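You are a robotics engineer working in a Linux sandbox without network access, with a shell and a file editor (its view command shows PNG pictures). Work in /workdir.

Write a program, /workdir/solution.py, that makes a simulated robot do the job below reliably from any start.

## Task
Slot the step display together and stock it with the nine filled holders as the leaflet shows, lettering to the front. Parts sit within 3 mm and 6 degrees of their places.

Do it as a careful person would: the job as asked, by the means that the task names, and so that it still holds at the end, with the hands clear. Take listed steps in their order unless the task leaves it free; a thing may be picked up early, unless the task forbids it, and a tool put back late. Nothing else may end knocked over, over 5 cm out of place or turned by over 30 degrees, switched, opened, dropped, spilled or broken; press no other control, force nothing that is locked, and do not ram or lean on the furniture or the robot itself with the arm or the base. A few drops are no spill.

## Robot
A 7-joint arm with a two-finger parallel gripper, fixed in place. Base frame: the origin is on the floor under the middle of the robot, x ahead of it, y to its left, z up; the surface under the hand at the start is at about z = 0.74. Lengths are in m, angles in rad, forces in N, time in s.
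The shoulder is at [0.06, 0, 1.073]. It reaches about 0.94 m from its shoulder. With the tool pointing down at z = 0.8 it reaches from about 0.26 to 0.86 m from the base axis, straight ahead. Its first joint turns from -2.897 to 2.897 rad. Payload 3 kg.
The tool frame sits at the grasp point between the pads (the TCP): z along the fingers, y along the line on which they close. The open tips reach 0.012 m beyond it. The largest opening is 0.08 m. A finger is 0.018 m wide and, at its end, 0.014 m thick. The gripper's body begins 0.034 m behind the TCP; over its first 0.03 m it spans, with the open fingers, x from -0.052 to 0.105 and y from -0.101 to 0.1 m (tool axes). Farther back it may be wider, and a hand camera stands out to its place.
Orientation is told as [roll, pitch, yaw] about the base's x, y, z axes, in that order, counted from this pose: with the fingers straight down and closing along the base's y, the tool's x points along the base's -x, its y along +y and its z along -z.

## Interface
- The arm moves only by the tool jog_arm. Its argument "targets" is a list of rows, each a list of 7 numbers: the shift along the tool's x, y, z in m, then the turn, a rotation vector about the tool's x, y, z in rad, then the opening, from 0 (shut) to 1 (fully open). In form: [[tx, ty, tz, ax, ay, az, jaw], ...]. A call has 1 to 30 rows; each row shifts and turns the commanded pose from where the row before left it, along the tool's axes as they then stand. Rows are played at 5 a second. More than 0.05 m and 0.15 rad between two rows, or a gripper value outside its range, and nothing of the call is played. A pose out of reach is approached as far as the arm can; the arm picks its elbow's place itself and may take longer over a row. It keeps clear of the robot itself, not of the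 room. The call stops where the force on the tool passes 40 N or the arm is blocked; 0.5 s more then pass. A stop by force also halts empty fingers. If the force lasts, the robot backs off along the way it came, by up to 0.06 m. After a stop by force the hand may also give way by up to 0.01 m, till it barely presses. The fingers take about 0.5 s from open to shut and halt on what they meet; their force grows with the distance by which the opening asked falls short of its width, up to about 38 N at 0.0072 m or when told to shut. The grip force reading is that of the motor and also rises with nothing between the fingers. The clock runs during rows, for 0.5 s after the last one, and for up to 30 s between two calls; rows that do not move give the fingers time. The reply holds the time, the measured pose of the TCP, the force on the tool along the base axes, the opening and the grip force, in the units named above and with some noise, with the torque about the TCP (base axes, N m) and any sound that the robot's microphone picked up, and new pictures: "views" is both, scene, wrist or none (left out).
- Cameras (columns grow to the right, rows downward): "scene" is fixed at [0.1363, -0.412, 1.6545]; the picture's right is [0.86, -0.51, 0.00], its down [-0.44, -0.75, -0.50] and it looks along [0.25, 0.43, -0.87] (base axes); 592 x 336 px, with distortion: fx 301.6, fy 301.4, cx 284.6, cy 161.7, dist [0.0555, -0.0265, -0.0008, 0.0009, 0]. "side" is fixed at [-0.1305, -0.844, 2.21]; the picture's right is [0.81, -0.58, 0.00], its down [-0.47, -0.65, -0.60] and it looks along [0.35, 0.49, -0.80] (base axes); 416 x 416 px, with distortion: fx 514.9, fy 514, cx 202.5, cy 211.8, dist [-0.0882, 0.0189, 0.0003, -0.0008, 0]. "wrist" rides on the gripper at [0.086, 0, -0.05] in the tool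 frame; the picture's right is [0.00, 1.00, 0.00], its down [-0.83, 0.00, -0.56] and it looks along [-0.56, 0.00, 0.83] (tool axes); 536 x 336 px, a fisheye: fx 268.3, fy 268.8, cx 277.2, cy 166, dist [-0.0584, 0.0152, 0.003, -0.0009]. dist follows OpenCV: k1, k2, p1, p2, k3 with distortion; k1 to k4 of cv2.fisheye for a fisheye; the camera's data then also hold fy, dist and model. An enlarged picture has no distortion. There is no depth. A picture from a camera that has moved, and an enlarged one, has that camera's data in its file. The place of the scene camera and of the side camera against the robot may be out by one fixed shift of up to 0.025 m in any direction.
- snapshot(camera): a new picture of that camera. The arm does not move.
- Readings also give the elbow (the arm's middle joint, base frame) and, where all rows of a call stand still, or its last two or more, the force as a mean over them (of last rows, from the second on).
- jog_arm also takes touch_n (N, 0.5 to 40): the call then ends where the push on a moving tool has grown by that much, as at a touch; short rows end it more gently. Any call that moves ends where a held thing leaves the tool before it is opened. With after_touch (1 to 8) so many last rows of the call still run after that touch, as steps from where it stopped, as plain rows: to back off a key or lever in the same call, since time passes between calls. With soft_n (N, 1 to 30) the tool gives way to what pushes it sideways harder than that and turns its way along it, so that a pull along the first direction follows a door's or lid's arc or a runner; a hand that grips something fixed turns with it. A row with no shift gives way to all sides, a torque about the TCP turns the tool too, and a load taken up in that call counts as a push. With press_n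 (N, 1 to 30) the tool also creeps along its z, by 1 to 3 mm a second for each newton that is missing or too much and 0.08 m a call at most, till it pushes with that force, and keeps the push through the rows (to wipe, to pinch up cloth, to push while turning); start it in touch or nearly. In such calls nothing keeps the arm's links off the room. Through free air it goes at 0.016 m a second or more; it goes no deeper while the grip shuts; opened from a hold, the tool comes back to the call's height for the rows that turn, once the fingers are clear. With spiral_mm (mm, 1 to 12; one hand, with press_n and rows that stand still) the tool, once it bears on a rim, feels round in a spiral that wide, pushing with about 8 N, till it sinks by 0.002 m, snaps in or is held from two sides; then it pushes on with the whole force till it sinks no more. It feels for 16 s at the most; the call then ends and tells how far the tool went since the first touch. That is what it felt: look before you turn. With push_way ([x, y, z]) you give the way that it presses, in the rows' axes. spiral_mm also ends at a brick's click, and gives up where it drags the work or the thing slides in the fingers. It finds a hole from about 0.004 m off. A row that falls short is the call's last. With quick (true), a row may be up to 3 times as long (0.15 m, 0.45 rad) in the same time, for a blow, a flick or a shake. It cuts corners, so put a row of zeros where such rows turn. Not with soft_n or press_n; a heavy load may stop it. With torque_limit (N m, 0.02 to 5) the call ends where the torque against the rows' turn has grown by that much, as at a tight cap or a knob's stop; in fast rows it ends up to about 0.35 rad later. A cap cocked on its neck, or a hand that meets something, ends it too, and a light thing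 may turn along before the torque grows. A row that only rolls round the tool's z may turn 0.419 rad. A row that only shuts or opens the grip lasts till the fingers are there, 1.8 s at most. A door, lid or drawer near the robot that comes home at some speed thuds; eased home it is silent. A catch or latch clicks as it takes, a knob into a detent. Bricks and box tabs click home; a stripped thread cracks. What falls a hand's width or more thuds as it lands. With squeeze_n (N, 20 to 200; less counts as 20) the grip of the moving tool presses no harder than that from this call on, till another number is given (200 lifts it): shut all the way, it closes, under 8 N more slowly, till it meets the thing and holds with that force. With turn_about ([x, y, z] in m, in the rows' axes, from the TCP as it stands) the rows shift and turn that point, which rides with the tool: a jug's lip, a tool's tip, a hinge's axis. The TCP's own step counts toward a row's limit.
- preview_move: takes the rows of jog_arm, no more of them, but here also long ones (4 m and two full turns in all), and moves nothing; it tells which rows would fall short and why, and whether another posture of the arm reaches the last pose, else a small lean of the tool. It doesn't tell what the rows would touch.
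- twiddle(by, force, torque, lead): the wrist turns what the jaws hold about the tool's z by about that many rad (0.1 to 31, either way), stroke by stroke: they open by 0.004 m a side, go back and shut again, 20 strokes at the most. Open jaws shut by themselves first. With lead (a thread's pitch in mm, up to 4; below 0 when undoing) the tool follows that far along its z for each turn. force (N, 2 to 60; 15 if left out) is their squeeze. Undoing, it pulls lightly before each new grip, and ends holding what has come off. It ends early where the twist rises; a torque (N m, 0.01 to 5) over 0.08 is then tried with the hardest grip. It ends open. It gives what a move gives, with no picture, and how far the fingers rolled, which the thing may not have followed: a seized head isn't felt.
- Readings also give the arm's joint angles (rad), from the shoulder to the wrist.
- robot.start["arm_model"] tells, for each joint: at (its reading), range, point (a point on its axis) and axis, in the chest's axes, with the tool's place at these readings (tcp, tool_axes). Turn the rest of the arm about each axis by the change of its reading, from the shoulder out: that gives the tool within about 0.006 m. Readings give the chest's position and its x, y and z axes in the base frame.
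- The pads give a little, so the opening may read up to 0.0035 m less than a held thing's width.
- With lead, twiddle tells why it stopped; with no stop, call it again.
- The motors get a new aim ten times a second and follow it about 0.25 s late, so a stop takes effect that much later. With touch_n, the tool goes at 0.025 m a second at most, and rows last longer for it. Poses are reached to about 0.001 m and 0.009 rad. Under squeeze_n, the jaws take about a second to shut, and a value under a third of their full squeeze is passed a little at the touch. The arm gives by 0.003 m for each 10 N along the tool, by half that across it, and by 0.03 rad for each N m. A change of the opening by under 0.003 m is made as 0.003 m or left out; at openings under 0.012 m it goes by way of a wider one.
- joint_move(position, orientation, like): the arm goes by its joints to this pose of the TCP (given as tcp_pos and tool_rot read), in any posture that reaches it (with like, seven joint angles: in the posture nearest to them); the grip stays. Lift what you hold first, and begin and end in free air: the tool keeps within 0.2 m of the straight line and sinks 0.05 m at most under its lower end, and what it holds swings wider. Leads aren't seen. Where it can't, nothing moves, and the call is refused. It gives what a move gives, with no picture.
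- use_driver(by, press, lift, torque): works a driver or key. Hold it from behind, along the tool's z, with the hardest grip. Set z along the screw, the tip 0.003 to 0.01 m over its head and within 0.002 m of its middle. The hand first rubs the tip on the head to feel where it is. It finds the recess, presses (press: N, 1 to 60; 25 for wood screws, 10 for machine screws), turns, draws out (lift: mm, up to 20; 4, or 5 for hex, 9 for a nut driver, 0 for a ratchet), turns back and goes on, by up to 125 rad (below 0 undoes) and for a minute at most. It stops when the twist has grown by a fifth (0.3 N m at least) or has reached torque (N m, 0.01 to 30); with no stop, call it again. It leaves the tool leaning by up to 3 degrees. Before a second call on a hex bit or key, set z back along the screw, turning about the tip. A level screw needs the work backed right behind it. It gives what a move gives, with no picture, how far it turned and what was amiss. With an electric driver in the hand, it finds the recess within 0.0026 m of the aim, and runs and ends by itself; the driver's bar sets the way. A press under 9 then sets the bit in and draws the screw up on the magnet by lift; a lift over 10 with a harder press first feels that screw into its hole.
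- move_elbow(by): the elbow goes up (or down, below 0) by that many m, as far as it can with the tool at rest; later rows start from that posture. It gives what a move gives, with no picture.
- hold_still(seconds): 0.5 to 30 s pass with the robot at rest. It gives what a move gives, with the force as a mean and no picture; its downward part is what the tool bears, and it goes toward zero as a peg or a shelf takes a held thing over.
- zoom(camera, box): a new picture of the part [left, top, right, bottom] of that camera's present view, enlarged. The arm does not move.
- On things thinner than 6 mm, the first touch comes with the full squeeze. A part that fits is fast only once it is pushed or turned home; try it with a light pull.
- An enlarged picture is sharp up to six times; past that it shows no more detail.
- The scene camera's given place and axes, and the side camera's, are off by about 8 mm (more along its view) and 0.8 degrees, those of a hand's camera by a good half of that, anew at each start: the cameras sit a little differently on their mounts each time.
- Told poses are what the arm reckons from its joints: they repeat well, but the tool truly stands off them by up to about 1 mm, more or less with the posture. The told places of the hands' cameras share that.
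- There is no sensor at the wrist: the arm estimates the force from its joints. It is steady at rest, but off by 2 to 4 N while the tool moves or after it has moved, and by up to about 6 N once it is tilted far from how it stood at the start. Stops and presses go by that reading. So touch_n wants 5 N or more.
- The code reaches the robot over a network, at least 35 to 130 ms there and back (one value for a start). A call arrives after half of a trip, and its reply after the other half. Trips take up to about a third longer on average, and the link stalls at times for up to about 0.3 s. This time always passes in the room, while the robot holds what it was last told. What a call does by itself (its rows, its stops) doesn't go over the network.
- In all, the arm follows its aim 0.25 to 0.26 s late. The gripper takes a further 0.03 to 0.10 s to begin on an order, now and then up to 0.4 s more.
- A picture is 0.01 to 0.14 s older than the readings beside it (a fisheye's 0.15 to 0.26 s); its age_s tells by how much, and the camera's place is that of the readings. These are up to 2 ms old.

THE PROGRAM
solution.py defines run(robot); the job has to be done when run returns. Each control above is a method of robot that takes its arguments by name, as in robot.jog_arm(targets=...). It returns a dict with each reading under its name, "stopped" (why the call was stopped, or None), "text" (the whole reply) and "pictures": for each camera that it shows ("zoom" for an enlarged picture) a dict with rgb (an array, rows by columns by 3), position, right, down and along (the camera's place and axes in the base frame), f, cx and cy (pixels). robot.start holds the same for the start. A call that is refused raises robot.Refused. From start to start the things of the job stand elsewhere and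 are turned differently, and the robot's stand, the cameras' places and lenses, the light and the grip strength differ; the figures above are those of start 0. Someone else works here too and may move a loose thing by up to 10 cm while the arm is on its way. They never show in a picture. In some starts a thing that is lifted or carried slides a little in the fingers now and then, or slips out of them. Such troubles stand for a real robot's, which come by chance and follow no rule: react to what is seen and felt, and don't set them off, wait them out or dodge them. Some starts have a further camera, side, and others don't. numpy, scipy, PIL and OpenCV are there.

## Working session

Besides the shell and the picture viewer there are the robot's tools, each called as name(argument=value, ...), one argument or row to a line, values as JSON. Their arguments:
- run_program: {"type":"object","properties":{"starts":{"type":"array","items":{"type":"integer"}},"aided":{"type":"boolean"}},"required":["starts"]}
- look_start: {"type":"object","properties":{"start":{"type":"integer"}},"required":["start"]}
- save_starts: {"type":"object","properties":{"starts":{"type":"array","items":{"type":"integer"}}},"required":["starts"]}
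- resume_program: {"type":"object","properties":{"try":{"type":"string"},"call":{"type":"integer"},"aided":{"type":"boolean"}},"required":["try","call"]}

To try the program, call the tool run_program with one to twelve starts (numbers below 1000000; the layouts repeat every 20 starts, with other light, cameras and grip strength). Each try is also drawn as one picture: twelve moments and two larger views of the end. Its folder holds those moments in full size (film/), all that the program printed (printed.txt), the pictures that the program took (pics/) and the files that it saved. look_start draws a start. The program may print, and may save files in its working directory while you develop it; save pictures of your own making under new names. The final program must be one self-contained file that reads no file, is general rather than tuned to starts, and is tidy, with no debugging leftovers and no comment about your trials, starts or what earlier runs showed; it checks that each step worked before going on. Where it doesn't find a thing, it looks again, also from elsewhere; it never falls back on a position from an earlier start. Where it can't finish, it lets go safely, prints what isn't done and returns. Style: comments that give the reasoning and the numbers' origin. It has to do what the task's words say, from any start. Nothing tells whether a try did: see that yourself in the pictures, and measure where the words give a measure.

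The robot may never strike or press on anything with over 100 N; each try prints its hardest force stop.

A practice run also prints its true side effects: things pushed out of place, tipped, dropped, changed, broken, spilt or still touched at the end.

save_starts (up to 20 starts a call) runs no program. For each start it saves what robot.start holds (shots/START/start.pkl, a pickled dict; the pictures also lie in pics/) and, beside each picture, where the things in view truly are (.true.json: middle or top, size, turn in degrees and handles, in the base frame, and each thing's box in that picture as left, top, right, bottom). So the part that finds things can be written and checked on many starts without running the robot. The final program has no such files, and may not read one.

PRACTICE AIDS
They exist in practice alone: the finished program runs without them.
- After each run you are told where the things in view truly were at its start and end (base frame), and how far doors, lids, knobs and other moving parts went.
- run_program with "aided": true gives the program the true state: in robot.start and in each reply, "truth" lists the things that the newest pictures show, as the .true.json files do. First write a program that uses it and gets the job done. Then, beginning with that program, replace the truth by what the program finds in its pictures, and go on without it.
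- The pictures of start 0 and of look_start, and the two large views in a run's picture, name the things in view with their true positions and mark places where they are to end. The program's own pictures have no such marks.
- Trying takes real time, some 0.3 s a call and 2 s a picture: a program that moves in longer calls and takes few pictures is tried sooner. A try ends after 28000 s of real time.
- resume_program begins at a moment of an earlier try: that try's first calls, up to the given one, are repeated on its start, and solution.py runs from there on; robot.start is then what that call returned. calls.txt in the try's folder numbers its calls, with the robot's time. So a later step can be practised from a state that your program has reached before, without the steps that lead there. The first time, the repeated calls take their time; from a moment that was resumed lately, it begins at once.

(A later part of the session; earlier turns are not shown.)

View /workdir/pics/a.png

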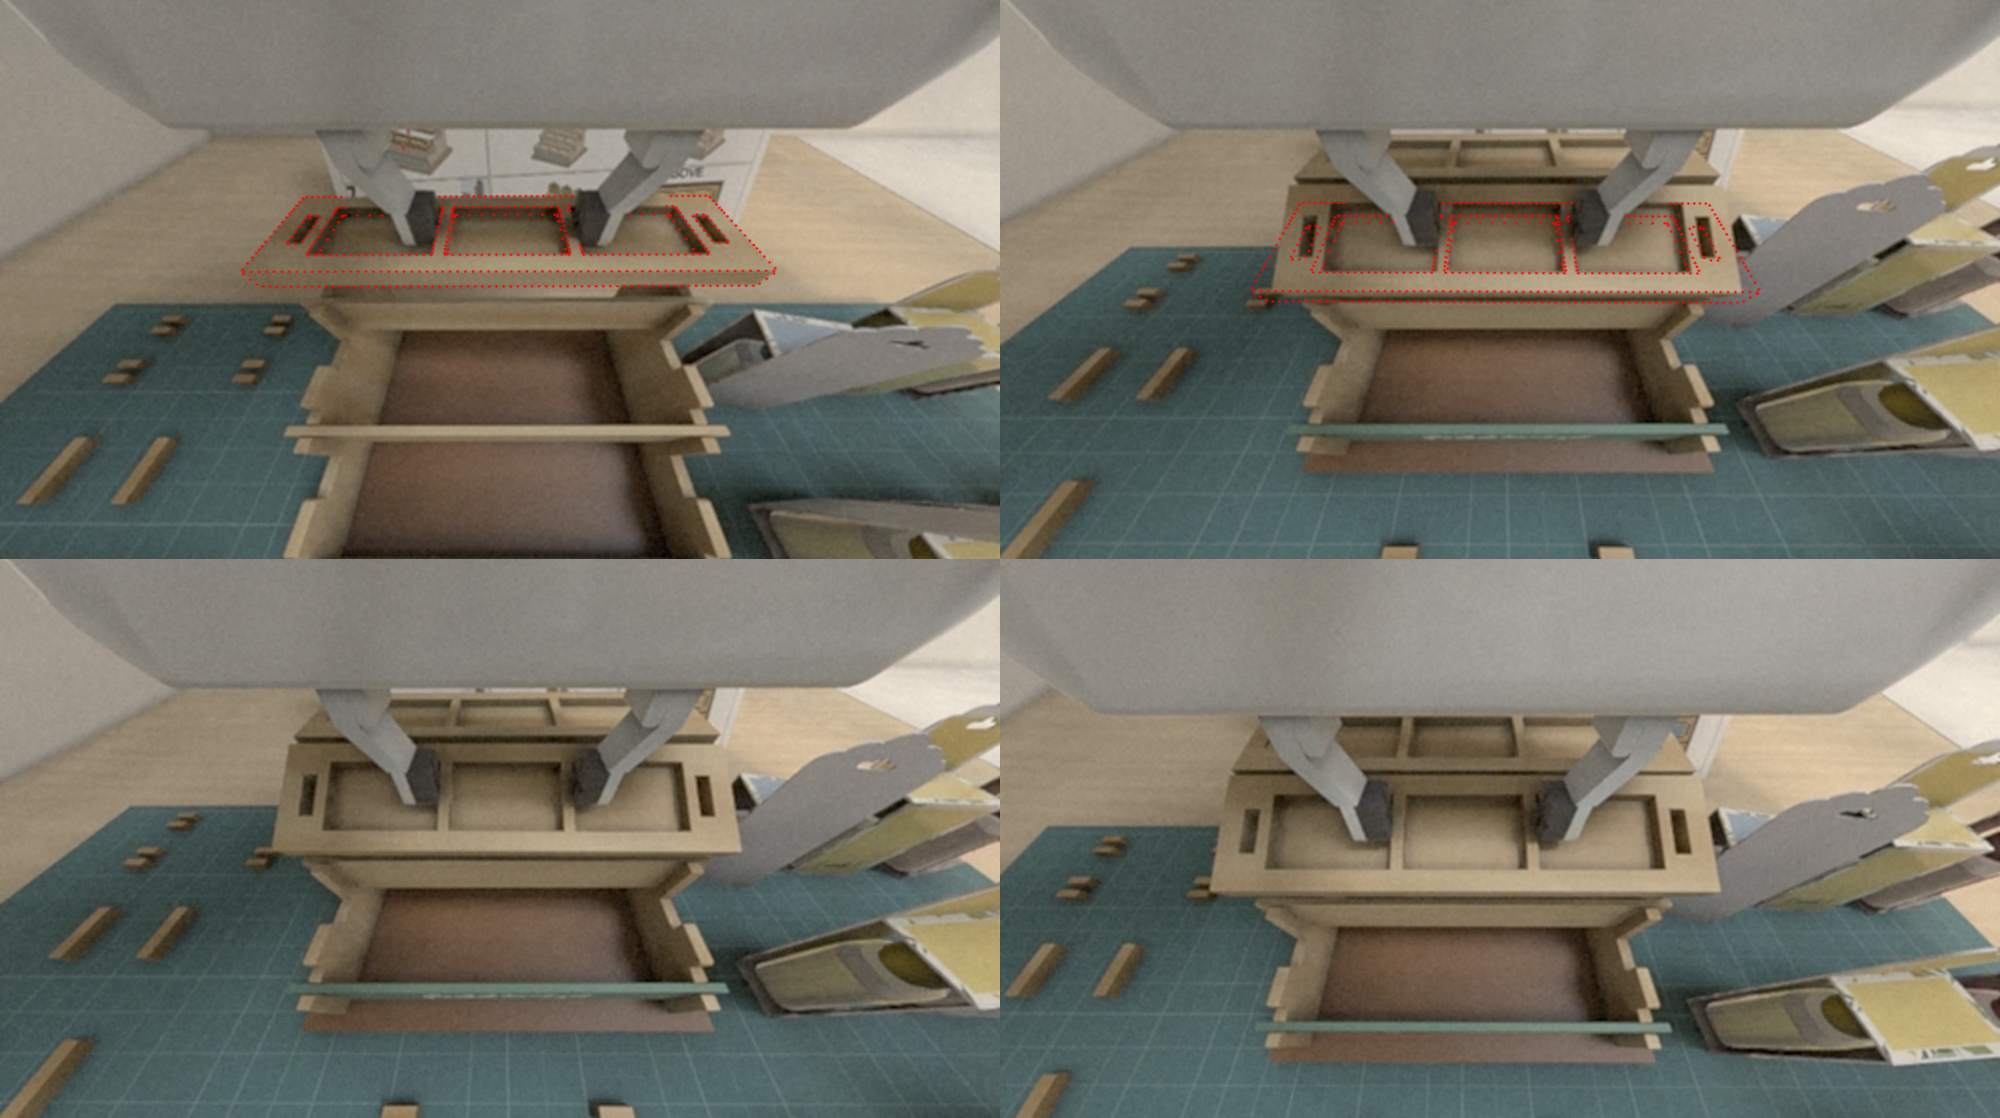

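```bash
cd /workdir && wc -l src/*.py dev/*.py && cat src/a_basics.py src/b_shapes.py src/c_camera.py
```

```text
   64 src/a_basics.py
  183 src/b_shapes.py
   50 src/c_camera.py
  300 src/d_vision.py
  162 src/e_arm.py
  145 src/f_bench.py
  192 src/g_job.py
   20 dev/collect.py
   43 dev/common.py
   25 dev/data.py
   12 dev/fine.py
   79 dev/geo.py
   31 dev/ik.py
   41 dev/log.py
   14 dev/mont.py
   16 dev/rep.py
 1377 total
"""Slot the step display together and stock it, as its leaflet shows."""
import copy
import itertools

import cv2
import numpy as np
from scipy.ndimage import gaussian_filter1d, maximum_filter
from scipy.optimize import least_squares
from scipy.spatial.transform import Rotation

# ------------------------------------------------------------------ poses
# Lengths are in mm and angles in rad; a pose is a 4 x 4 matrix.


def pose(shift=(0, 0, 0), turn=(0, 0, 0)):
    result = np.eye(4)
    result[:3, :3] = Rotation.from_rotvec(turn).as_matrix()
    result[:3, 3] = shift
    return result


def inverse(frame):
    return np.linalg.inv(frame)


def transform(frame, points):
    return np.asarray(points, float) @ frame[:3, :3].T + frame[:3, 3]


def difference(first, second):
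    """Shift and turn that lead from first to second, in the axes of first."""
    step = inverse(first) @ second
    return np.r_[step[:3, 3], Rotation.from_matrix(step[:3, :3]).as_rotvec()]


def nudged(frame, step):
    return frame @ pose(step[:3], step[3:])


def raised(frame, height):
    return pose((0, 0, height)) @ frame


def at_height(frame, z):
    return raised(frame, z - frame[2, 3])


def heading(frame):
    return np.arctan2(-frame[0, 1], frame[1, 1])


def norm(vector):
    return np.linalg.norm(vector, axis=-1)


FINGERS_DOWN = np.diag([-1.0, 1.0, -1.0, 1.0])


def tool_pose(position, yaw, pitch=0.0, roll=0.0):
    """At yaw 0 the camera is on the -x side; a positive pitch lifts it."""
    turn = Rotation.from_euler("xyz", [roll, pitch, yaw]).as_rotvec()
    return pose(position, turn) @ FINGERS_DOWN


# ------------------------------------------------------------------- parts
# The kit's sizes, measured in calibrated pictures. In each part's own frame
# z is up and x points to the back of the finished display.

MAT_Z = 746.0           # the table at about 740 plus the mat; the base refines it
MAT_SIZE = (360.0, 800.0)
BASE_THICKNESS = 12.0
PANEL_Y = 93.0          # slots, rail notches and shelf slots, from the middle
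STEP_X = (-56.0, 0.0, 56.0)
STEP_Z = (30.0, 58.0, 86.0)
NOTCH_X = -19.0         # a rail's notch, from the middle of its step
POCKET_Y = (-58.0, 0.0, 58.0)
POCKET_DEPTH = 4.5
SHELF_THICKNESS = 9.0
HEADER_X = 16.3         # the plane of a holder's header card
HOLDER_BODY, HOLDER_HEIGHT = 74.0, 116.0
CHAMFER = 0.9


def box(x, y, z):
    return np.array([sorted(x), sorted(y), sorted(z)], float).T


def around(middle, width):
    return middle - width / 2, middle + width / 2


def carve(blocks, holes):
    """The boxes that are left of the blocks once the holes are cut."""
    for hole in holes:
        pieces = []
        for block in blocks:
            if (hole[0] >= block[1]).any() or (hole[1] <= block[0]).any():
                pieces.append(block)
                continue
            rest = block.copy()
            for axis, side in itertools.product(range(3), range(2)):
                if rest[0, axis] < hole[side, axis] < rest[1, axis]:
                    pieces.append(rest.copy())
                    pieces[-1][1 - side, axis] = rest[side, axis] = hole[side, axis]
        blocks = pieces
    return blocks


def box_edges(block, spacing):
    """Points along each edge of a box, clear of its corners, and their axis."""
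    for axis in range(3):
        length = block[1, axis] - block[0, axis]
        if length < 3:
            continue
        others = [other for other in range(3) if other != axis]
        along = np.linspace(block[0, axis] + 1.4, block[1, axis] - 1.4,
                            max(int(length / spacing), 3))
        for corner in set(itertools.product(*block[:, others].T)):
            points = np.empty((len(along), 3))
            points[:, axis], points[:, others] = along, corner
            yield points, axis


class Shape:
    """A solid made of boxes, with points on the edges that a camera can see.

    outward points diagonally out of the solid at each such edge. A print is
    a flat box whose outline shows. chamfered(points, axis) picks the edges
    that show as two lines.
    """

    def __init__(self, name, boxes, symmetric, prints=(), chamfered=None, spacing=3.0):
        self.name, self.boxes, self.symmetric = name, np.array(boxes), symmetric
        low, high = self.boxes[:, 0].min(axis=0), self.boxes[:, 1].max(axis=0)
        self.corners = np.array(list(itertools.product(*zip(low, high))))
        found = []
        for points, axis in (edge for block in boxes for edge in box_edges(block, spacing)):
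            diagonals = np.insert([[1, 1], [1, -1], [-1, 1], [-1, -1]], axis, 0, axis=1)
            filled = self.contains(points[:, None] + 0.02 * diagonals)
            # An inner corner belongs to two boxes, so each gives half of its points.
            hollow = points[filled.sum(axis=1) == 3][::2]
            found.append((hollow, axis, 0 * hollow))
            convex = filled.sum(axis=1) == 1
            points, outward = points[convex], -diagonals[filled[convex].argmax(axis=1)]
            if len(points) and chamfered and chamfered(points[0], axis):
                found += [(points - CHAMFER * outward * side, axis, outward)
                          for side in np.delete(np.eye(3), axis, axis=0)]
            else:
                found.append((points, axis, outward))
        found += [(points, axis, 0 * points)
                  for block in prints for points, axis in box_edges(block, spacing)]
        self.points = np.vstack([points for points, _, _ in found])
        self.tangents = np.vstack([0 * points + np.eye(3)[axis] for points, axis, _ in found])
        self.outward = np.vstack([outward for _, _, outward in found])

    def contains(self, points, margin=0.0):
        points = points[..., None, :]
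        inside = (points > self.boxes[:, 0] - margin) & (points < self.boxes[:, 1] + margin)
        return inside.all(axis=-1).any(axis=-1)


def joined(placed):
    """One shape from several, each given with its offset."""
    whole = copy.copy(placed[0][0])
    for name, share in (("boxes", 1), ("points", 1), ("corners", 1), ("tangents", 0), ("outward", 0)):
        setattr(whole, name, np.concatenate([getattr(shape, name) + share * offset for shape, offset in placed]))
    return whole


def end_slots(length, z):
    return [box(around(0, length), around(y, 6.7), z) for y in (-PANEL_Y, PANEL_Y)]


def panel_shape():
    ply = around(0, 6)
    steps = list(zip(STEP_X, STEP_Z))
    blocks = [box(around(x, 56), ply, (0, z)) for x, z in steps]
    notches = [box(around(x + NOTCH_X, 4.7), ply, (z - 13, z)) for x, z in steps]
    tabs = [box(around(x, 20), ply, (z, z + 8.5)) for x, z in steps]
    tabs.append(box(around(0, 140), ply, (-8, 0)))
    # Tabs and notches have lead-ins; the steps' own corners are square.
    return Shape("side panel", carve(blocks, notches) + tabs, False, spacing=2.0,
                 chamfered=lambda point, axis: axis == 1 and abs(point[0]) not in (28, 84))


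def holder_shape():
    width = around(0, 51)
    sleeve = carve([box((-16.4, 16.4), width, (0, HOLDER_BODY))],
                   [box((-15.6, 15.6), width, (0.8, HOLDER_BODY - 0.8))])
    header = box(around(HEADER_X, 1.4), width, (HOLDER_BODY, 100))
    shape = Shape("holder", sleeve + [header], False, prints=HOLDER_PRINTS, spacing=2.0)
    # The header ends in a scalloped crown: it hides things but has no straight edge.
    straight = shape.points[:, 2] != 100
    for name in ("points", "tangents", "outward"):
        setattr(shape, name, getattr(shape, name)[straight])
    crown = [box(around(HEADER_X, 1.4), around(0, span), (100, top))
             for span, top in ((46, 105), (33, 111), (13, HOLDER_HEIGHT))]
    shape.boxes = np.vstack([shape.boxes, crown, [box((-12, 12), (-21, 21), (1, 73))]])  # the bottle
    shape.corners[shape.corners[:, 2] > 0, 2] = HOLDER_HEIGHT
    return shape


# The coloured fields on a holder's top, front and header.
HOLDER_PRINTS = [box((-12.4, 12.4), (-22, 22), (74.1, 74.1)),
                 box((-16.5, -16.5), (-22, 22), (3, 71)),
                 box((15.5, 15.5), (-22, 22), (74.1, 105.4))]
HOLDER_BACK = [box((17.1, 17.1), (-24, 24), z) for z in ((0, HOLDER_BODY), (HOLDER_BODY, 100))]
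RAIL_TOP = box((-1.5, 1.5), (-90, 90), (0.1, 0.1))
# Origins: the middle of the top face, but a panel's shoulder and a holder's foot.
BASE = Shape("base", carve([box((-92, 92), (-112, 112), (-BASE_THICKNESS, 0))],
                           end_slots(140.7, (-9, 0))), True)
RAIL = Shape("rail", carve([box((-2, 2), (-104, 104), (-26, 0))], end_slots(4, (-26, -13))), True,
             chamfered=lambda point, axis: axis == 0 and abs(point[1]) < 104)
SHELF = Shape("shelf", carve([box((-27, 27), (-106, 106), (-SHELF_THICKNESS, 0))],
                             end_slots(20.7, (-SHELF_THICKNESS, 0))
                             + [box((-17.5, 17.5), around(y, 53), (-POCKET_DEPTH, 0))
                                for y in POCKET_Y]), True)
PANEL, HOLDER = panel_shape(), holder_shape()


class Part:
    def __init__(self, shape, where, support=0.0):
        self.shape, self.pose, self.support = shape, where, support
        self.colour = None
        self.seat = None    # its place in the base's frame, once it sits there

    @property
    def corners(self):
        return transform(self.pose, self.shape.corners)

    @property
    def middle(self):
        return self.corners.mean(axis=0)


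CAMERA_BOX = box((-52, 105), (-25, 25), (-70, -34))     # with its stalk, in the tool frame


def hand_boxes(gap):
    """Finger tips, finger roots and palm in the tool frame, a little generous."""
    half = gap / 2
    fingers = [block for side in (-1, 1) for block in (
        box((-9.5, 9.5), (side * half, side * (half + 14.5)), (-9, 12.5)),
        box((-11, 11), (side * (half + 6), side * (half + 27)), (-34, -9)))]
    return np.array(fingers + [box((-22, 22), (-101, 101), (-64, -34))])


# ---------------------------------------------------------------- pictures


class Picture:
    """A picture with its lens. error is the camera's true pose in its told one."""

    def __init__(self, shot, error, tool=None, gap=0.0):
        self.rgb = np.ascontiguousarray(shot["rgb"])
        self.told = np.eye(4)
        axes = np.array([shot["right"], shot["down"], shot["along"]]).T
        self.told[:3, :3] = Rotation.from_matrix(axes).as_matrix()
        self.told[:3, 3] = 1000 * np.array(shot["position"])
        self.focal = np.array([shot["f"], shot.get("fy", shot["f"])])
        self.middle = np.array([shot["cx"], shot["cy"]])
        self.model, self.dist = shot.get("model"), shot.get("dist")
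        self.error, self.tool, self.gap = error, tool, gap

    @property
    def pose(self):
        return self.told @ self.error

    @property
    def edge_noise(self):
        """The slope (levels per px) that grain alone rarely reaches."""
        green = self.rgb[::4, :, 1].astype(float)
        return 1.0 + 0.9 * np.minimum(abs(green[:, 2:] - green[:, :-2]), 6).mean()

    def project(self, points, camera=None):
        local = transform(inverse(self.pose if camera is None else camera), points)
        flat = local[..., :2] / np.maximum(local[..., 2:], 1.0)
        if self.model == "fisheye":
            radius = np.maximum(norm(flat), 1e-9)[..., None]
            angle = np.arctan(radius)
            flat = flat / radius * angle * np.polyval([*self.dist[::-1], 1], angle ** 2)
        elif self.model:
            # The polynomial only holds inside the field of view.
            square = np.minimum(norm(flat) ** 2, 1.5)[..., None]
            flat = flat * (1 + self.dist[0] * square + self.dist[1] * square ** 2)
        return flat * self.focal + self.middle

    def contains(self, pixels, margin=3):
        size = np.array(self.rgb.shape[1::-1])
        return ((pixels >= margin) & (pixels <= size - 1 - margin)).all(axis=-1)

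    def colours(self, pixels):
        """Interpolated colours at a table (rows x columns x 2) of pixels."""
        return cv2.remap(self.rgb.astype(np.float32), pixels.astype(np.float32), None,
                         cv2.INTER_LINEAR, borderMode=cv2.BORDER_REPLICATE)
```

```bash
cd /workdir && cat src/d_vision.py
```

```text
# ------------------------------------------------------------------ vision


def hidden(eye, points, frame, boxes):
    """Which points one of the boxes, given in that frame, hides from the eye."""
    back = inverse(frame)
    eye = transform(back, eye)
    rays = transform(back, points) - eye
    rays = np.where(abs(rays) < 1e-9, 1e-9, rays)[:, None]
    first, second = (boxes[:, 0] + 0.01 - eye) / rays, (boxes[:, 1] - 0.01 - eye) / rays
    enter, leave = np.minimum(first, second).max(axis=2), np.maximum(first, second).min(axis=2)
    return ((enter < leave) & (enter < 1) & (leave > 0)).any(axis=1)


def visible(picture, points, part, others):
    """Which points of a part show. What hides them is taken a little larger."""
    seen = picture.contains(picture.project(points))
    solids = [(other.pose, other.shape.boxes + [[-0.6], [0.6]]) for other in others if other is not part]
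    for frame, boxes in [(part.pose, part.shape.boxes), (picture.tool, hand_boxes(picture.gap)), *solids]:
        seen[seen] = ~hidden(picture.pose[:3, 3], points[seen], frame, boxes)
    return seen


def visible_edges(picture, part, others):
    """A part's edge points in view, their normals in the picture, and px per mm."""
    points = transform(part.pose, part.shape.points)
    # An edge seen only along a grazed face blurs into the one before it.
    to_eye = transform(inverse(part.pose), picture.pose[:3, 3]) - part.shape.points
    grazed = (to_eye * part.shape.outward).max(axis=1) < 0.09 * norm(to_eye)
    seen = visible(picture, points, part, others) & ~(grazed & part.shape.outward.any(axis=1))
    ahead = transform(part.pose, part.shape.points + 0.5 * part.shape.tangents)
    points, along = points[seen], picture.project(ahead[seen]) - picture.project(points[seen])
    scale = picture.focal[0] / transform(inverse(picture.pose), points)[:, 2]
    side_on = norm(along) > 0.12 * scale
    normals = along[:, ::-1] * (-1, 1) / np.maximum(norm(along), 1e-9)[:, None]
    return points[side_on], normals[side_on], scale[side_on]


def slopes(image):
    return [cv2.Sobel(image, cv2.CV_32F, *order, scale=1 / 8) for order in ((1, 0), (0, 1))]


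def edge_field(picture, cell):
    """Edge directions as doubled angles, of length 1 where clear, cell px to a cell."""
    image = cv2.GaussianBlur(picture.rgb.astype(np.float32), None, max(0.35 * cell, 0.8))
    dx, dy = slopes(np.log(image + 25))
    strength = (dx ** 2 + dy ** 2).sum(axis=2, keepdims=True)
    field = np.dstack([(dx ** 2 - dy ** 2).sum(axis=2), 2 * (dx * dy).sum(axis=2)])
    field /= strength + 12 * np.median(strength) + 1e-7
    return cv2.GaussianBlur(field, None, 0.4 * cell)


def likely_poses(part, pictures, others, pivot, span, count=3):
    """The best poses on a grid of shifts and turns (up to span) about the pivot."""
    radius = norm(part.corners - pivot[:3, 3]).max() * 0.7
    reach = np.array(span) * ([1] * 3 + [radius] * 3)
    # About 5000 poses, but no finer than the refinement's own reach.
    step = max((np.prod(2 * reach[reach > 0]) / 5000) ** (1 / (reach > 0).sum()), 0.8)
    axes = [np.linspace(-end, end, 2 * int(np.ceil(mm / step)) + 1) for end, mm in zip(span, reach)]
    grid = np.stack(np.meshgrid(*axes, indexing="ij"), axis=-1)
    steps = grid.reshape(-1, 6)
    turns = Rotation.from_rotvec(steps[:, 3:]).as_matrix().transpose(0, 2, 1)
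    score = np.zeros(len(steps))
    for picture in pictures:
        points, normals, scale = visible_edges(picture, part, others)
        if len(points) < 8:
            continue
        thin = len(points) // 200 + 1
        moved = transform(inverse(pivot), points[::thin]) @ turns + steps[:, None, :3]
        pixels = picture.project(moved, inverse(pivot) @ picture.pose).astype(np.float32)
        field = cv2.remap(edge_field(picture, step * np.median(scale)), pixels, None, cv2.INTER_LINEAR)
        nx, ny = normals[::thin].T
        score += thin * (field[..., 0] @ (nx ** 2 - ny ** 2) + field[..., 1] @ (2 * nx * ny))
    table = score.reshape(grid.shape[:-1]).squeeze()
    peaks = np.flatnonzero((table == maximum_filter(table, 3)) & (table > 0))
    return [nudged(pivot, steps[index]) @ inverse(pivot) @ part.pose
            for index in peaks[np.argsort(-score[peaks])[:count]]]


def edge_crossings(picture, pixels, normals, reach):
    """Where edges cross the normals (px, to a fraction), and their strength over noise."""
    offsets = np.arange(-np.ceil(reach) - 3, np.ceil(reach) + 3.1, 0.5)
    line = pixels[:, None] + offsets[:, None] * normals[:, None]
    along = normals[:, None, ::-1] * (-1, 1)
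    profile = np.mean([picture.colours(line + shift * along) for shift in (-2, -1, 0, 1, 2)], axis=0)
    # In gamma-coded levels, blur makes bright things look wider than they are.
    slope = 2 * norm(gaussian_filter1d(profile ** 1.5, 1.5, axis=1, order=1))
    gain = 1.5 * np.sqrt(gaussian_filter1d(profile.mean(axis=2), 1.5, axis=1)[:, 1:-1] + 1)
    before, here, after = slope[:, :-2], slope[:, 1:-1], slope[:, 2:]
    peak = (here > before) & (here >= after)
    fraction = 0.25 * (before - after) / np.minimum(before - 2 * here + after, -1e-6)
    return offsets[1:-1] + fraction * peak, peak * here / gain / picture.edge_noise


def refine(part, pictures, others, pivot, expected, spread):
    """Fit a part's pose to the edges in the pictures.

    spread tells how far it may well be from the expected pose, along and
    about the pivot's axes. Each model point is drawn to the edges near it,
    within a window that narrows; support is the share that ends on one.
    """
    probes = [pose(shift) for shift in 0.05 * np.eye(3)]
    probes += [pose(turn=turn) for turn in 0.0005 * np.eye(3)]
    sizes = np.repeat([0.05, 0.0005], 3)
    prior = np.diag(1 / np.square(spread))
    for windows in ((1.0, 0.7, 0.5, 0.4), (0.4, 0.3, 0.2, 0.2, 0.2)):
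        so_far = difference(pivot, part.pose @ inverse(expected) @ pivot)
        views = []
        for picture in pictures:
            points, normals, scale = visible_edges(picture, part, others)
            if len(points) < 4:
                continue
            pixels = picture.project(points)
            moves = [picture.project(transform(pivot @ probe @ inverse(pivot), points)) - pixels
                     for probe in probes]
            jacobian = (np.array(moves) * normals).sum(axis=2).T / sizes
            reach = min(3 * windows[0] * scale.max(), 40)
            views.append((jacobian, scale, *edge_crossings(picture, pixels, normals, reach)))
        step, part.support = np.zeros(6), 0.0
        if not views:
            return part
        for window in windows:
            matrix, vector, shares = prior.copy(), -prior @ so_far, []
            for jacobian, scale, offsets, strength in views:
                width = np.hypot(window * scale, 0.55)
                near = np.exp(-0.5 * ((offsets - (jacobian @ step)[:, None]) / width[:, None]) ** 2)
                pull = near * strength ** 2 + 1e-12
                target = (pull * offsets).sum(axis=1) / pull.sum(axis=1)
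                shares.append((near * strength ** 4 / (1 + strength ** 4)).max(axis=1))
                # Neighbouring points share their errors, so each counts for little.
                weight = shares[-1] / (2 * width) ** 2
                matrix += jacobian.T * weight @ jacobian
                vector += jacobian.T * weight @ target
            step = np.linalg.solve(matrix, vector)
        part.pose = nudged(pivot, step) @ inverse(pivot) @ part.pose
        shares = np.concatenate(shares)
        part.support = shares.sum() / (len(shares) + 10)
    return part


def locate(part, pictures, others, span, spread, pivot=None):
    """A copy of the part where the pictures show it, near where it is thought to be."""
    pivot = pose(part.middle, (0, 0, heading(part.pose))) if pivot is None else pivot
    others = [other for other in others if other is not part]
    fits = [refine(Part(part.shape, start), pictures, others, pivot, part.pose, spread)
            for start in [part.pose, *likely_poses(part, pictures, others, pivot, span)]]
    return max(fits, key=lambda fit: fit.support + 0.03 * (fit is fits[0]))


class Plan:
    """Views from above of a rectangle on the table, made from several pictures."""

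    def __init__(self, pictures, frame, size, cell):
        self.pictures, self.frame, self.cell = pictures, at_height(frame, 0), cell
        self.x, self.y = (np.arange(-side / 2, side / 2, cell) for side in size)
        self.rises = {}

    def layers(self, z):
        """Each picture laid on the plane at height z, and where it covers that."""
        grid = np.stack(np.meshgrid(self.x, self.y, [z]), axis=-1)[:, :, 0]
        points = transform(self.frame, grid)
        for picture in self.pictures:
            pixels = picture.project(points)
            yield picture.colours(pixels), picture.contains(pixels)

    def rise(self, z):
        """The way in which red rises: top faces are redder than sides and mat.

        Edges that do lie at this height fall together in all pictures.
        """
        if z not in self.rises:
            total, views = 0.0, 0.5
            for colours, covered in self.layers(z):
                red = cv2.GaussianBlur(np.log(colours[..., 0] + 20), None, 0.6)
                slope = np.array(slopes(red))
                total = total + covered * slope / np.sqrt((slope ** 2).sum(axis=0) + 0.06 ** 2)
                views = views + covered
            self.rises[z] = np.pad(total / views, ((0, 0), (90, 90), (90, 90))).astype(np.float32)
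        return self.rises[z]

    def matches(self, shape, resting):
        """Poses where the shape's top edges fit, lying as in resting; best first."""
        points, outward = transform(resting, shape.points), shape.outward @ resting[:3, :3].T
        clear = ~hidden(np.array([0, 0, 1e6]), points + (0, 0, 0.1) - 0.1 * outward * (1, 1, 0),
                        resting, shape.boxes)
        top = np.flatnonzero((outward[:, 2] > 0.5) & clear)
        top = top[::len(top) // 120 + 1]
        period = np.pi if shape.symmetric and resting[2, 2] ** 2 > 0.5 else 2 * np.pi
        rows, columns, found = len(self.y), len(self.x), []
        for yaw in np.arange(0, period, 1.3 * self.cell / norm(points[top, :2]).max()):
            turn, score = pose(turn=(0, 0, yaw)), np.zeros((rows, columns), np.float32)
            for (x, y, z), out in zip(transform(turn, points[top]), transform(turn, outward[top])):
                row, column = 90 + round(y / self.cell), 90 + round(x / self.cell)
                window = self.rise(round(z))[:, row:row + rows, column:column + columns]
                for axis in range(2):
                    cv2.scaleAdd(window[axis], -out[axis] / len(top), score, score)
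            peaks = np.argwhere((score == cv2.dilate(score, np.ones((7, 7)))) & (score > 0.15))
            found += [Part(shape, self.frame @ pose((self.x[c], self.y[r], 0)) @ turn @ resting, score[r, c])
                      for r, c in peaks[np.argsort(-score[tuple(peaks.T)])[:40]]]
        return sorted(found, key=lambda match: -match.support)


def distinct(matches, distance):
    """Those matches that differ by more than the distance from all before them."""
    earlier = []
    for match in matches:
        corners = match.corners
        if all(norm(corners - other).max() > distance for other in earlier):
            earlier.append(corners)
            yield match


def overlapping(first, second, margin=-1.0):
    """Whether two parts' footprints come within the margin of each other."""
    (middle, sides, angle), other = (cv2.minAreaRect(part.corners[:, :2].astype(np.float32))
                                     for part in (first, second))
    grown = (middle, tuple(side + 2 * margin for side in sides), angle)
    return cv2.rotatedRectangleIntersection(grown, other)[0] != cv2.INTERSECT_NONE


def tints(part, patches, pictures, others):
    """Log red/green and blue/green on flat boxes of a part, wherever they are in view."""
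    spots = np.vstack([list(itertools.product(*(np.unique(np.linspace(*ends, 7)[1:-1]) for ends in patch.T)))
                       for patch in patches])
    points = transform(part.pose, spots)
    colours = [picture.colours(picture.project(points)[None])[0][visible(picture, points, part, others)]
               for picture in pictures]
    logs = np.log(np.vstack(colours) + 8)
    return logs[:, [0, 2]] - logs[:, [1]]


# Tints of the card and its three prints, averaged over lights and cameras.
WHITE = np.array([0.0, -0.04])
INKS = {"yellow": np.array([0.08, -0.47]), "blue": np.array([-0.14, 0.09]), "pink": np.array([0.21, -0.01])}


def read_holder(holder, pictures, others):
    """A holder's colour, and how well (-1 to 1) a printed front and a white back fit."""
    printed = tints(holder, HOLDER_PRINTS, pictures, others) - WHITE
    inks = {name: ink - WHITE for name, ink in INKS.items()}
    colour = max(inks, key=lambda name: (np.maximum(printed @ inks[name] / norm(inks[name]), 0) ** 2).sum())
    front, back = (np.clip((tints(holder, patches, pictures, others) - WHITE) @ inks[colour]
                           / norm(inks[colour]) ** 2, 0, 1) * 2 - 1
                   for patches in (HOLDER_PRINTS[1:], HOLDER_BACK))
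    return colour, (front.sum() - back.sum()) / (len(front) + len(back) + 10)


def standing(shape, floor):
    return pose((0, 0, floor - shape.corners[:, 2].min()))


def calibrate(base, pictures, error):
    """Find the hand camera's true mount and the base's pose from views all round it.

    The base is fitted in each view alone; then one mount and one level base
    are sought that put its corners where those fits saw them.
    """
    fits = [locate(base, [picture], [], (16, 16, 14, 0, 0, 0.03), (20, 20, 20, 0.03, 0.03, 0.05))
            for picture in pictures]
    fits = [locate(fit, [picture], [], (3, 3, 6, 0, 0, 0), (20, 20, 20, 0.03, 0.03, 0.05))
            for fit, picture in zip(fits, pictures)]
    top = BASE.corners[BASE.corners[:, 2] == 0]
    seen = [(picture, picture.project(transform(fit.pose, top)))
            for fit, picture in zip(fits, pictures) if fit.support > 0.45]
    if len(seen) < 4:
        return False

    def misses(values):
        corners = transform(base.pose @ pose(values[6:9], (0, 0, values[9])), top)
        return np.ravel([picture.project(corners, nudged(picture.told, values[:6])) - pixels
                         for picture, pixels in seen])

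    found = least_squares(misses, np.zeros(10), loss="soft_l1", f_scale=0.5, x_scale="jac")
    error[:] = nudged(np.eye(4), found.x[:6])
    base.pose = base.pose @ pose(found.x[6:9], (0, 0, found.x[9]))
    note("calib", [f.support for f in fits], found.x[:6] * [1, 1, 1, 1e3, 1e3, 1e3], np.median(abs(found.fun)), abs(found.fun).max())  #D
    return np.median(abs(found.fun)) < 0.6


def find_mat(pictures):
    """The frame of the teal cutting mat (x away from the robot), or None."""
    plan = Plan(pictures, np.eye(4), (2200, 2200), 8.0)
    teal = False
    for colours, covered in plan.layers(MAT_Z):
        red, green, blue = np.moveaxis(colours + 4, -1, 0)
        teal = teal | covered & (green > 1.22 * red) & (blue > 1.18 * red) & (blue < 1.35 * green)
    teal = cv2.morphologyEx(teal.astype(np.uint8), cv2.MORPH_OPEN, np.ones((2, 2)))
    # The parts on it cut the mat into strips.
    count, labels = cv2.connectedComponents(cv2.dilate(teal, np.ones((15, 15))))
    areas = np.bincount(labels[teal > 0], minlength=count)
    if areas.max() * plan.cell ** 2 < 0.08 * np.prod(MAT_SIZE):
        return None
    rows, columns = np.nonzero((labels == areas.argmax()) & (teal > 0))
    middle, sides, degrees = cv2.minAreaRect(np.c_[plan.x[columns], plan.y[rows]].astype(np.float32))
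    yaw = np.radians(degrees + 90 * (sides[0] > sides[1]))
    yaw += np.pi * (np.cos(yaw - np.arctan2(middle[1], middle[0])) < 0)
    note("mat", sorted(sides), areas.max() * plan.cell ** 2 / np.prod(MAT_SIZE))  #D
    return pose((*middle, MAT_Z), (0, 0, yaw))
```

```bash
cd /workdir && cat src/e_arm.py src/f_bench.py
```

```text
# --------------------------------------------------------------------- arm

SHOULDER = np.array([60.0, 0.0, 1073.0])
FULL_OPENING = 80.0
# The hand camera's nominal mount, from the robot's data.
MOUNT = np.array([[0, -0.8271, -0.5621, 86.0],
                  [1, 0, 0, 0],
                  [0, -0.5621, 0.8271, -50.0],
                  [0, 0, 0, 1]])


def bearing(position):
    return np.arctan2(position[1] - SHOULDER[1], position[0] - SHOULDER[0])


def wrist_angles(tool):
    """Roll, pitch and yaw, the yaw unwound the way the last joint must take it.

    That joint allows yaws of -2.08 to 3.65 from the arm's bearing, so the
    cut lies in the middle of the sector it can't pass.
    """
    roll, pitch, yaw = Rotation.from_matrix((tool @ FINGERS_DOWN)[:3, :3]).as_euler("xyz")
    cut = bearing(tool[:3, 3]) - 2.36
    return np.array([roll, pitch, cut + (yaw - cut) % (2 * np.pi)])


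def stretch(tool):
    """Shoulder-to-wrist distance. The wrist is 207 behind the TCP and 88 aside."""
    axis = tool[:3, 2]
    line = tool[:3, 3] - 207 * axis - SHOULDER
    along = line @ axis
    return np.hypot(along, norm(line - along * axis) - 88)


def reachable(tool, spare=0.0):
    """Upper arm and forearm add up to 719; a straight elbow steers badly."""
    yaw = wrist_angles(tool)[2] - bearing(tool[:3, 3] - 207 * tool[:3, 2])
    return 200 + spare < stretch(tool) < 714 - spare and -2.03 < yaw < 3.6


def between(first, last, step):
    """Tool poses from after the first to the last, within a row's limits."""
    start, end = (np.r_[tool[:3, 3], wrist_angles(tool)] for tool in (first, last))
    change = end - start
    count = int(np.ceil(max(norm(change[:3]) / step, norm(change[3:]) / 0.12, 1) - 1e-6))
    return [tool_pose(position, yaw, pitch, roll)
            for *position, roll, pitch, yaw in np.linspace(start, end, count + 1)[1:]]


class Arm:
    """Absolute moves on top of jog_arm, and pictures from the hand camera."""

    def __init__(self, robot):
        self.robot = robot
        self.camera_error = np.eye(4)
        self.shift_bias, self.turn_bias = np.zeros(3), np.zeros(3)
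        self.reply = robot.hold_still(seconds=0.5)
        self.settled = True
        self.wide = self.glance()
        self.opening = self.gap

    @property
    def gap(self):
        return 1000 * self.reply["finger_gap"]

    @property
    def tool(self):
        """The measured TCP pose, made to agree with the hand camera's readings."""
        roll, pitch, yaw = self.reply["tool_rot"]
        position = 1000 * np.array(self.reply["tcp_pos"]) + self.shift_bias
        return pose(position, self.turn_bias) @ tool_pose((0, 0, 0), yaw, pitch, roll)

    def go(self, *goals, step=40.0, rest=0, **options):
        """Move through the goals, step mm a row. Gives the reason of a stop, or None."""
        way = [self.tool]
        for goal in goals:
            way += between(way[-1], goal, step)
        way += [way[-1]] * rest
        scale = np.array([1e-3] * 3 + [1] * 3)
        rows = [[*(difference(a, b) * scale).tolist(), self.opening / FULL_OPENING]
                for a, b in zip(way, way[1:])]
        self.settled = False
        for first in range(0, len(rows), 30):
            self.reply = self.robot.jog_arm(targets=rows[first:first + 30], **options)
            if self.reply["stopped"]:
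                break
        return self.reply["stopped"]

    def rise(self, height, **options):
        return self.go(raised(self.tool, height), **options)

    def align(self, place, tolerance, carried=np.eye(4)):
        """Bring a frame that the tool carries to a place, within a tolerance on each axis.

        The arm leaves out shifts under 1 mm and turns under 0.009 rad, but
        makes them as part of a larger move; so each correction comes down
        from above, with a twist where the tool has to turn.
        """
        for attempt in range(14):
            miss = abs(difference(self.tool @ carried, place)) / tolerance / (1 + 0.06 * attempt)
            note("   align", difference(self.tool @ carried, place) * U)  #D
            if miss.max() < 1:
                return True
            if miss[3:].max() >= 1:
                goal, twist = place @ inverse(carried), 0.025
            else:
                goal, twist = pose(0.85 * (place - self.tool @ carried)[:3, 3]) @ self.tool, 0.0
            if self.go(raised(goal, 3) @ pose(turn=(0, 0, twist)), goal, step=10, rest=1):
                break
        return False

    def set_opening(self, opening):
        self.opening = opening
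        return self.go(rest=2)

    def picture(self, shot):
        picture = Picture(shot, self.camera_error, gap=self.gap)
        picture.tool = picture.told @ inverse(MOUNT)
        measured = self.tool
        self.shift_bias += picture.tool[:3, 3] - measured[:3, 3]
        self.turn_bias += Rotation.from_matrix(picture.tool[:3, :3] @ measured[:3, :3].T).as_rotvec()
        return picture

    def settle(self):
        """Pictures are older than the readings, so they are taken at rest."""
        for _ in range(0 if self.settled else 4):
            before, self.reply = self.tool, self.robot.hold_still(seconds=0.5)
            change = difference(before, self.tool)
            if norm(change[:3]) < 0.5 and norm(change[3:]) < 0.004:
                break
            note("   unsettled", change * U)  #D
        self.settled = True

    def glance(self):
        self.settle()
        return self.picture(self.robot.snapshot(camera="wrist")["pictures"]["wrist"])

    def look(self, points, margin=8):
        """An enlarged picture that frames the points."""
        self.settle()
        size = np.array(self.wide.rgb.shape[1::-1])
        pixels = self.wide.project(points, self.tool @ MOUNT @ self.camera_error)
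        low = np.clip(pixels.min(axis=0) - margin, 0, size - 40)
        high = np.clip(pixels.max(axis=0) + margin, low + 40, size)
        box = [int(value) for value in (*low, *high)]
        return self.picture(self.robot.zoom(camera="wrist", box=box)["pictures"]["zoom"])


def viewpoint(target, distance, yaw, pitch):
    """The tool pose that sees the target in the part of the view clear of the fingers.

    That is 0.42 rad from the tool's z. Where the arm is too short, the view
    is taken flatter, which brings the wrist in.
    """
    sight = np.array([-np.sin(0.42), 0, np.cos(0.42)])
    for change in sorted(np.arange(-1.0, 1.01, 0.05), key=abs):
        tool = tool_pose(target, yaw, pitch + change) @ pose(-MOUNT[:3, 3] - distance * sight)
        if reachable(tool, spare=15):
            return tool
    return None


# ------------------------------------------------------------------- bench


class Stuck(Exception):
    """The job can't go on."""


HALF_TURN = pose(turn=(0, 0, np.pi))
KIT = {SHELF: 3, RAIL: 3, HOLDER: 9, PANEL: 2}     # the easiest to spot first
SEEN = 0.55             # support of a true fit is over 0.6, of a chance one under 0.5
RESTING = (5, 5, 0.5, 0.004, 0.004, 0.1)     # spread of a part that stands level


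def ring(middle, radius):
    angles = np.arange(12) * np.pi / 6
    return middle + radius * np.c_[np.cos(angles), np.sin(angles), 0 * angles]


def outline(boxes, spacing=8.0):
    return np.vstack([points for block in boxes for points, _ in box_edges(block, spacing)])


class Bench:
    """What is on the mat, and how to look at it and move over it."""

    def __init__(self, robot):
        self.robot, self.arm = robot, Arm(robot)
        self.mat, self.base, self.parts = None, None, []
        self.held, self.grip = None, None       # a part, and its pose in the tool frame

    @property
    def floor(self):
        return self.base.pose[2, 3] - BASE_THICKNESS if self.base else MAT_Z

    def clear_height(self, tool, margin=15.0):
        """The lowest TCP height at which hand and load pass over all that is there."""
        points = outline([*hand_boxes(self.arm.opening), CAMERA_BOX])
        if self.held:
            points = np.vstack([points, transform(self.grip, self.held.shape.points[::3])])
        points = transform(tool, points)
        lack = self.floor - points[:, 2].min()
        for part in self.parts:
            if part is not self.held:
                hull = cv2.convexHull(part.corners[:, :2].astype(np.float32))
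                near = points[norm(points[:, :2] - part.middle[:2]) < 150 + margin]
                over = [z for x, y, z in near if cv2.pointPolygonTest(hull, (x, y), True) > -margin]
                lack = max(lack, part.corners[:, 2].max() - min(over, default=np.inf))
        return tool[2, 3] + lack + margin

    def travel(self, goal):
        """Up, across and down, pausing at the corners so that they aren't cut."""
        start = self.arm.tool
        height = max(self.clear_height(tool) for tool in [start, *between(start, goal, 20)])
        up, over = (at_height(tool, max(height, tool[2, 3])) for tool in (start, goal))
        stop = self.arm.go(up, up, over, over, goal)
        if stop: note("travel stop", stop)  #D
        return stop

    def view(self, target, radius, distance, yaw, pitch):
        tool = viewpoint(target, distance, yaw, pitch)
        if tool is not None:
            self.travel(at_height(tool, max(tool[2, 3], self.clear_height(tool))))
        return self.arm.look(ring(target, radius))

    def find_mat(self):
        """Roughly from the first pictures or from a sweep, then from right above it."""
        mat = find_mat([Picture(shot, np.eye(4)) for shot in self.robot.start["pictures"].values()])
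        sweep = [SHOULDER * (1, 1, 0) + (480 * np.cos(angle), 480 * np.sin(angle), MAT_Z)
                 for angle in (0.4, -0.5, 1.3, -1.4, 2.2, -2.2)]
        while mat is not None or sweep:
            target = sweep.pop(0) if mat is None else mat[:3, 3]
            self.travel(viewpoint(target, 470, bearing(target) if mat is None else heading(mat), 0.35))
            guess, mat = mat, find_mat([self.arm.glance()])
            if guess is not None and mat is not None:
                self.mat = mat
                return
        raise Stuck("the mat with the parts isn't in sight")

    def overview(self):
        """Steep and slanting pictures of the whole mat."""
        stations = [(y, pitch) for y in (240, 0, -240) for pitch in (0.0, 0.5)[::1 if y else -1]]
        return [self.view(transform(self.mat, (0, y, 10)), 210, 430, heading(self.mat), pitch)
                for y, pitch in stations]

    def find_base(self, pictures):
        """Find the base and calibrate the hand camera on it."""
        fits = []
        for picture in pictures:
            matches = Plan([picture], self.mat, MAT_SIZE, 4.0).matches(BASE, standing(BASE, MAT_Z))
            fits += [locate(match, [picture], [], (8, 8, 14, 0, 0, 0.03), (20, 20, 20, 0.01, 0.01, 0.05))
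                     for match in itertools.islice(distinct(matches, 20), 3) if match.support > 0.28]
        if not fits:
            return False
        best = max(fits, key=lambda fit: fit.support).pose
        yaw = heading(best) + np.pi * (best[:3, 0] @ self.mat[:3, 0] < 0)
        base = Part(BASE, pose(best[:3, 3], (0, 0, yaw)))
        middle = base.pose[:3, 3]
        # Opposite yaws reveal the camera's shift, differing distances its tilt.
        views = [self.view(middle, 135, distance, bearing(middle) + yaw, pitch)
                 for yaw, pitch, distance in ((-1.57, 0, 360), (-1.57, 0.55, 300), (0, 0, 240),
                                              (1.57, 0.55, 300), (1.57, 0, 360), (3.1, 0.4, 330))]
        if not calibrate(base, views, self.arm.camera_error):
            return False
        self.base, self.parts = base, [base]
        return True

    def identify(self, match, pictures):
        """Fit a match in full, the right way round, and name its colour."""
        def fit(start):
            return locate(Part(match.shape, start), pictures, self.parts, (3, 3, 0, 0, 0, 0.04), RESTING)

        if match.shape is HOLDER:
            ways = [fit(match.pose), fit(match.pose @ HALF_TURN)]
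            for way in ways:
                way.colour, agreement = read_holder(way, pictures, self.parts)
                way.support += 0.15 * (agreement - 0.5)
            return max(ways, key=lambda way: way.support)
        backwards = match.shape.symmetric and match.pose[:3, 0] @ self.base.pose[:3, 0] < 0
        part = fit(match.pose @ HALF_TURN if backwards else match.pose)
        part.colour = "plain"
        if part.shape is RAIL and tints(part, [RAIL_TOP], pictures, self.parts)[:, 0].sum() < 0:
            part.colour = "green"
        return part

    def survey(self, pictures):
        """Find all the loose parts afresh."""
        self.parts = [part for part in self.parts if part is self.base or part.seat]
        plan = Plan(pictures, self.mat, np.add(MAT_SIZE, 160), 2.0)
        for shape, count in KIT.items():
            missing = count - sum(part.shape is shape for part in self.parts)
            if not missing:
                continue
            # The shelves come laid on battens.
            matches = plan.matches(shape, standing(shape, self.floor + 8 * (shape is SHELF)))
            free = (match for match in matches if not any(overlapping(match, part) for part in self.parts))
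            for match in itertools.islice(distinct(free, 8), missing + 12):
                part = self.identify(match, pictures)
                note("  found", shape.name, part.colour, match.support, part.support, difference(self.base.pose, part.pose))  #D
                if part.support > SEEN:
                    self.parts.append(part)
                    missing -= 1
                if not missing:
                    break
```

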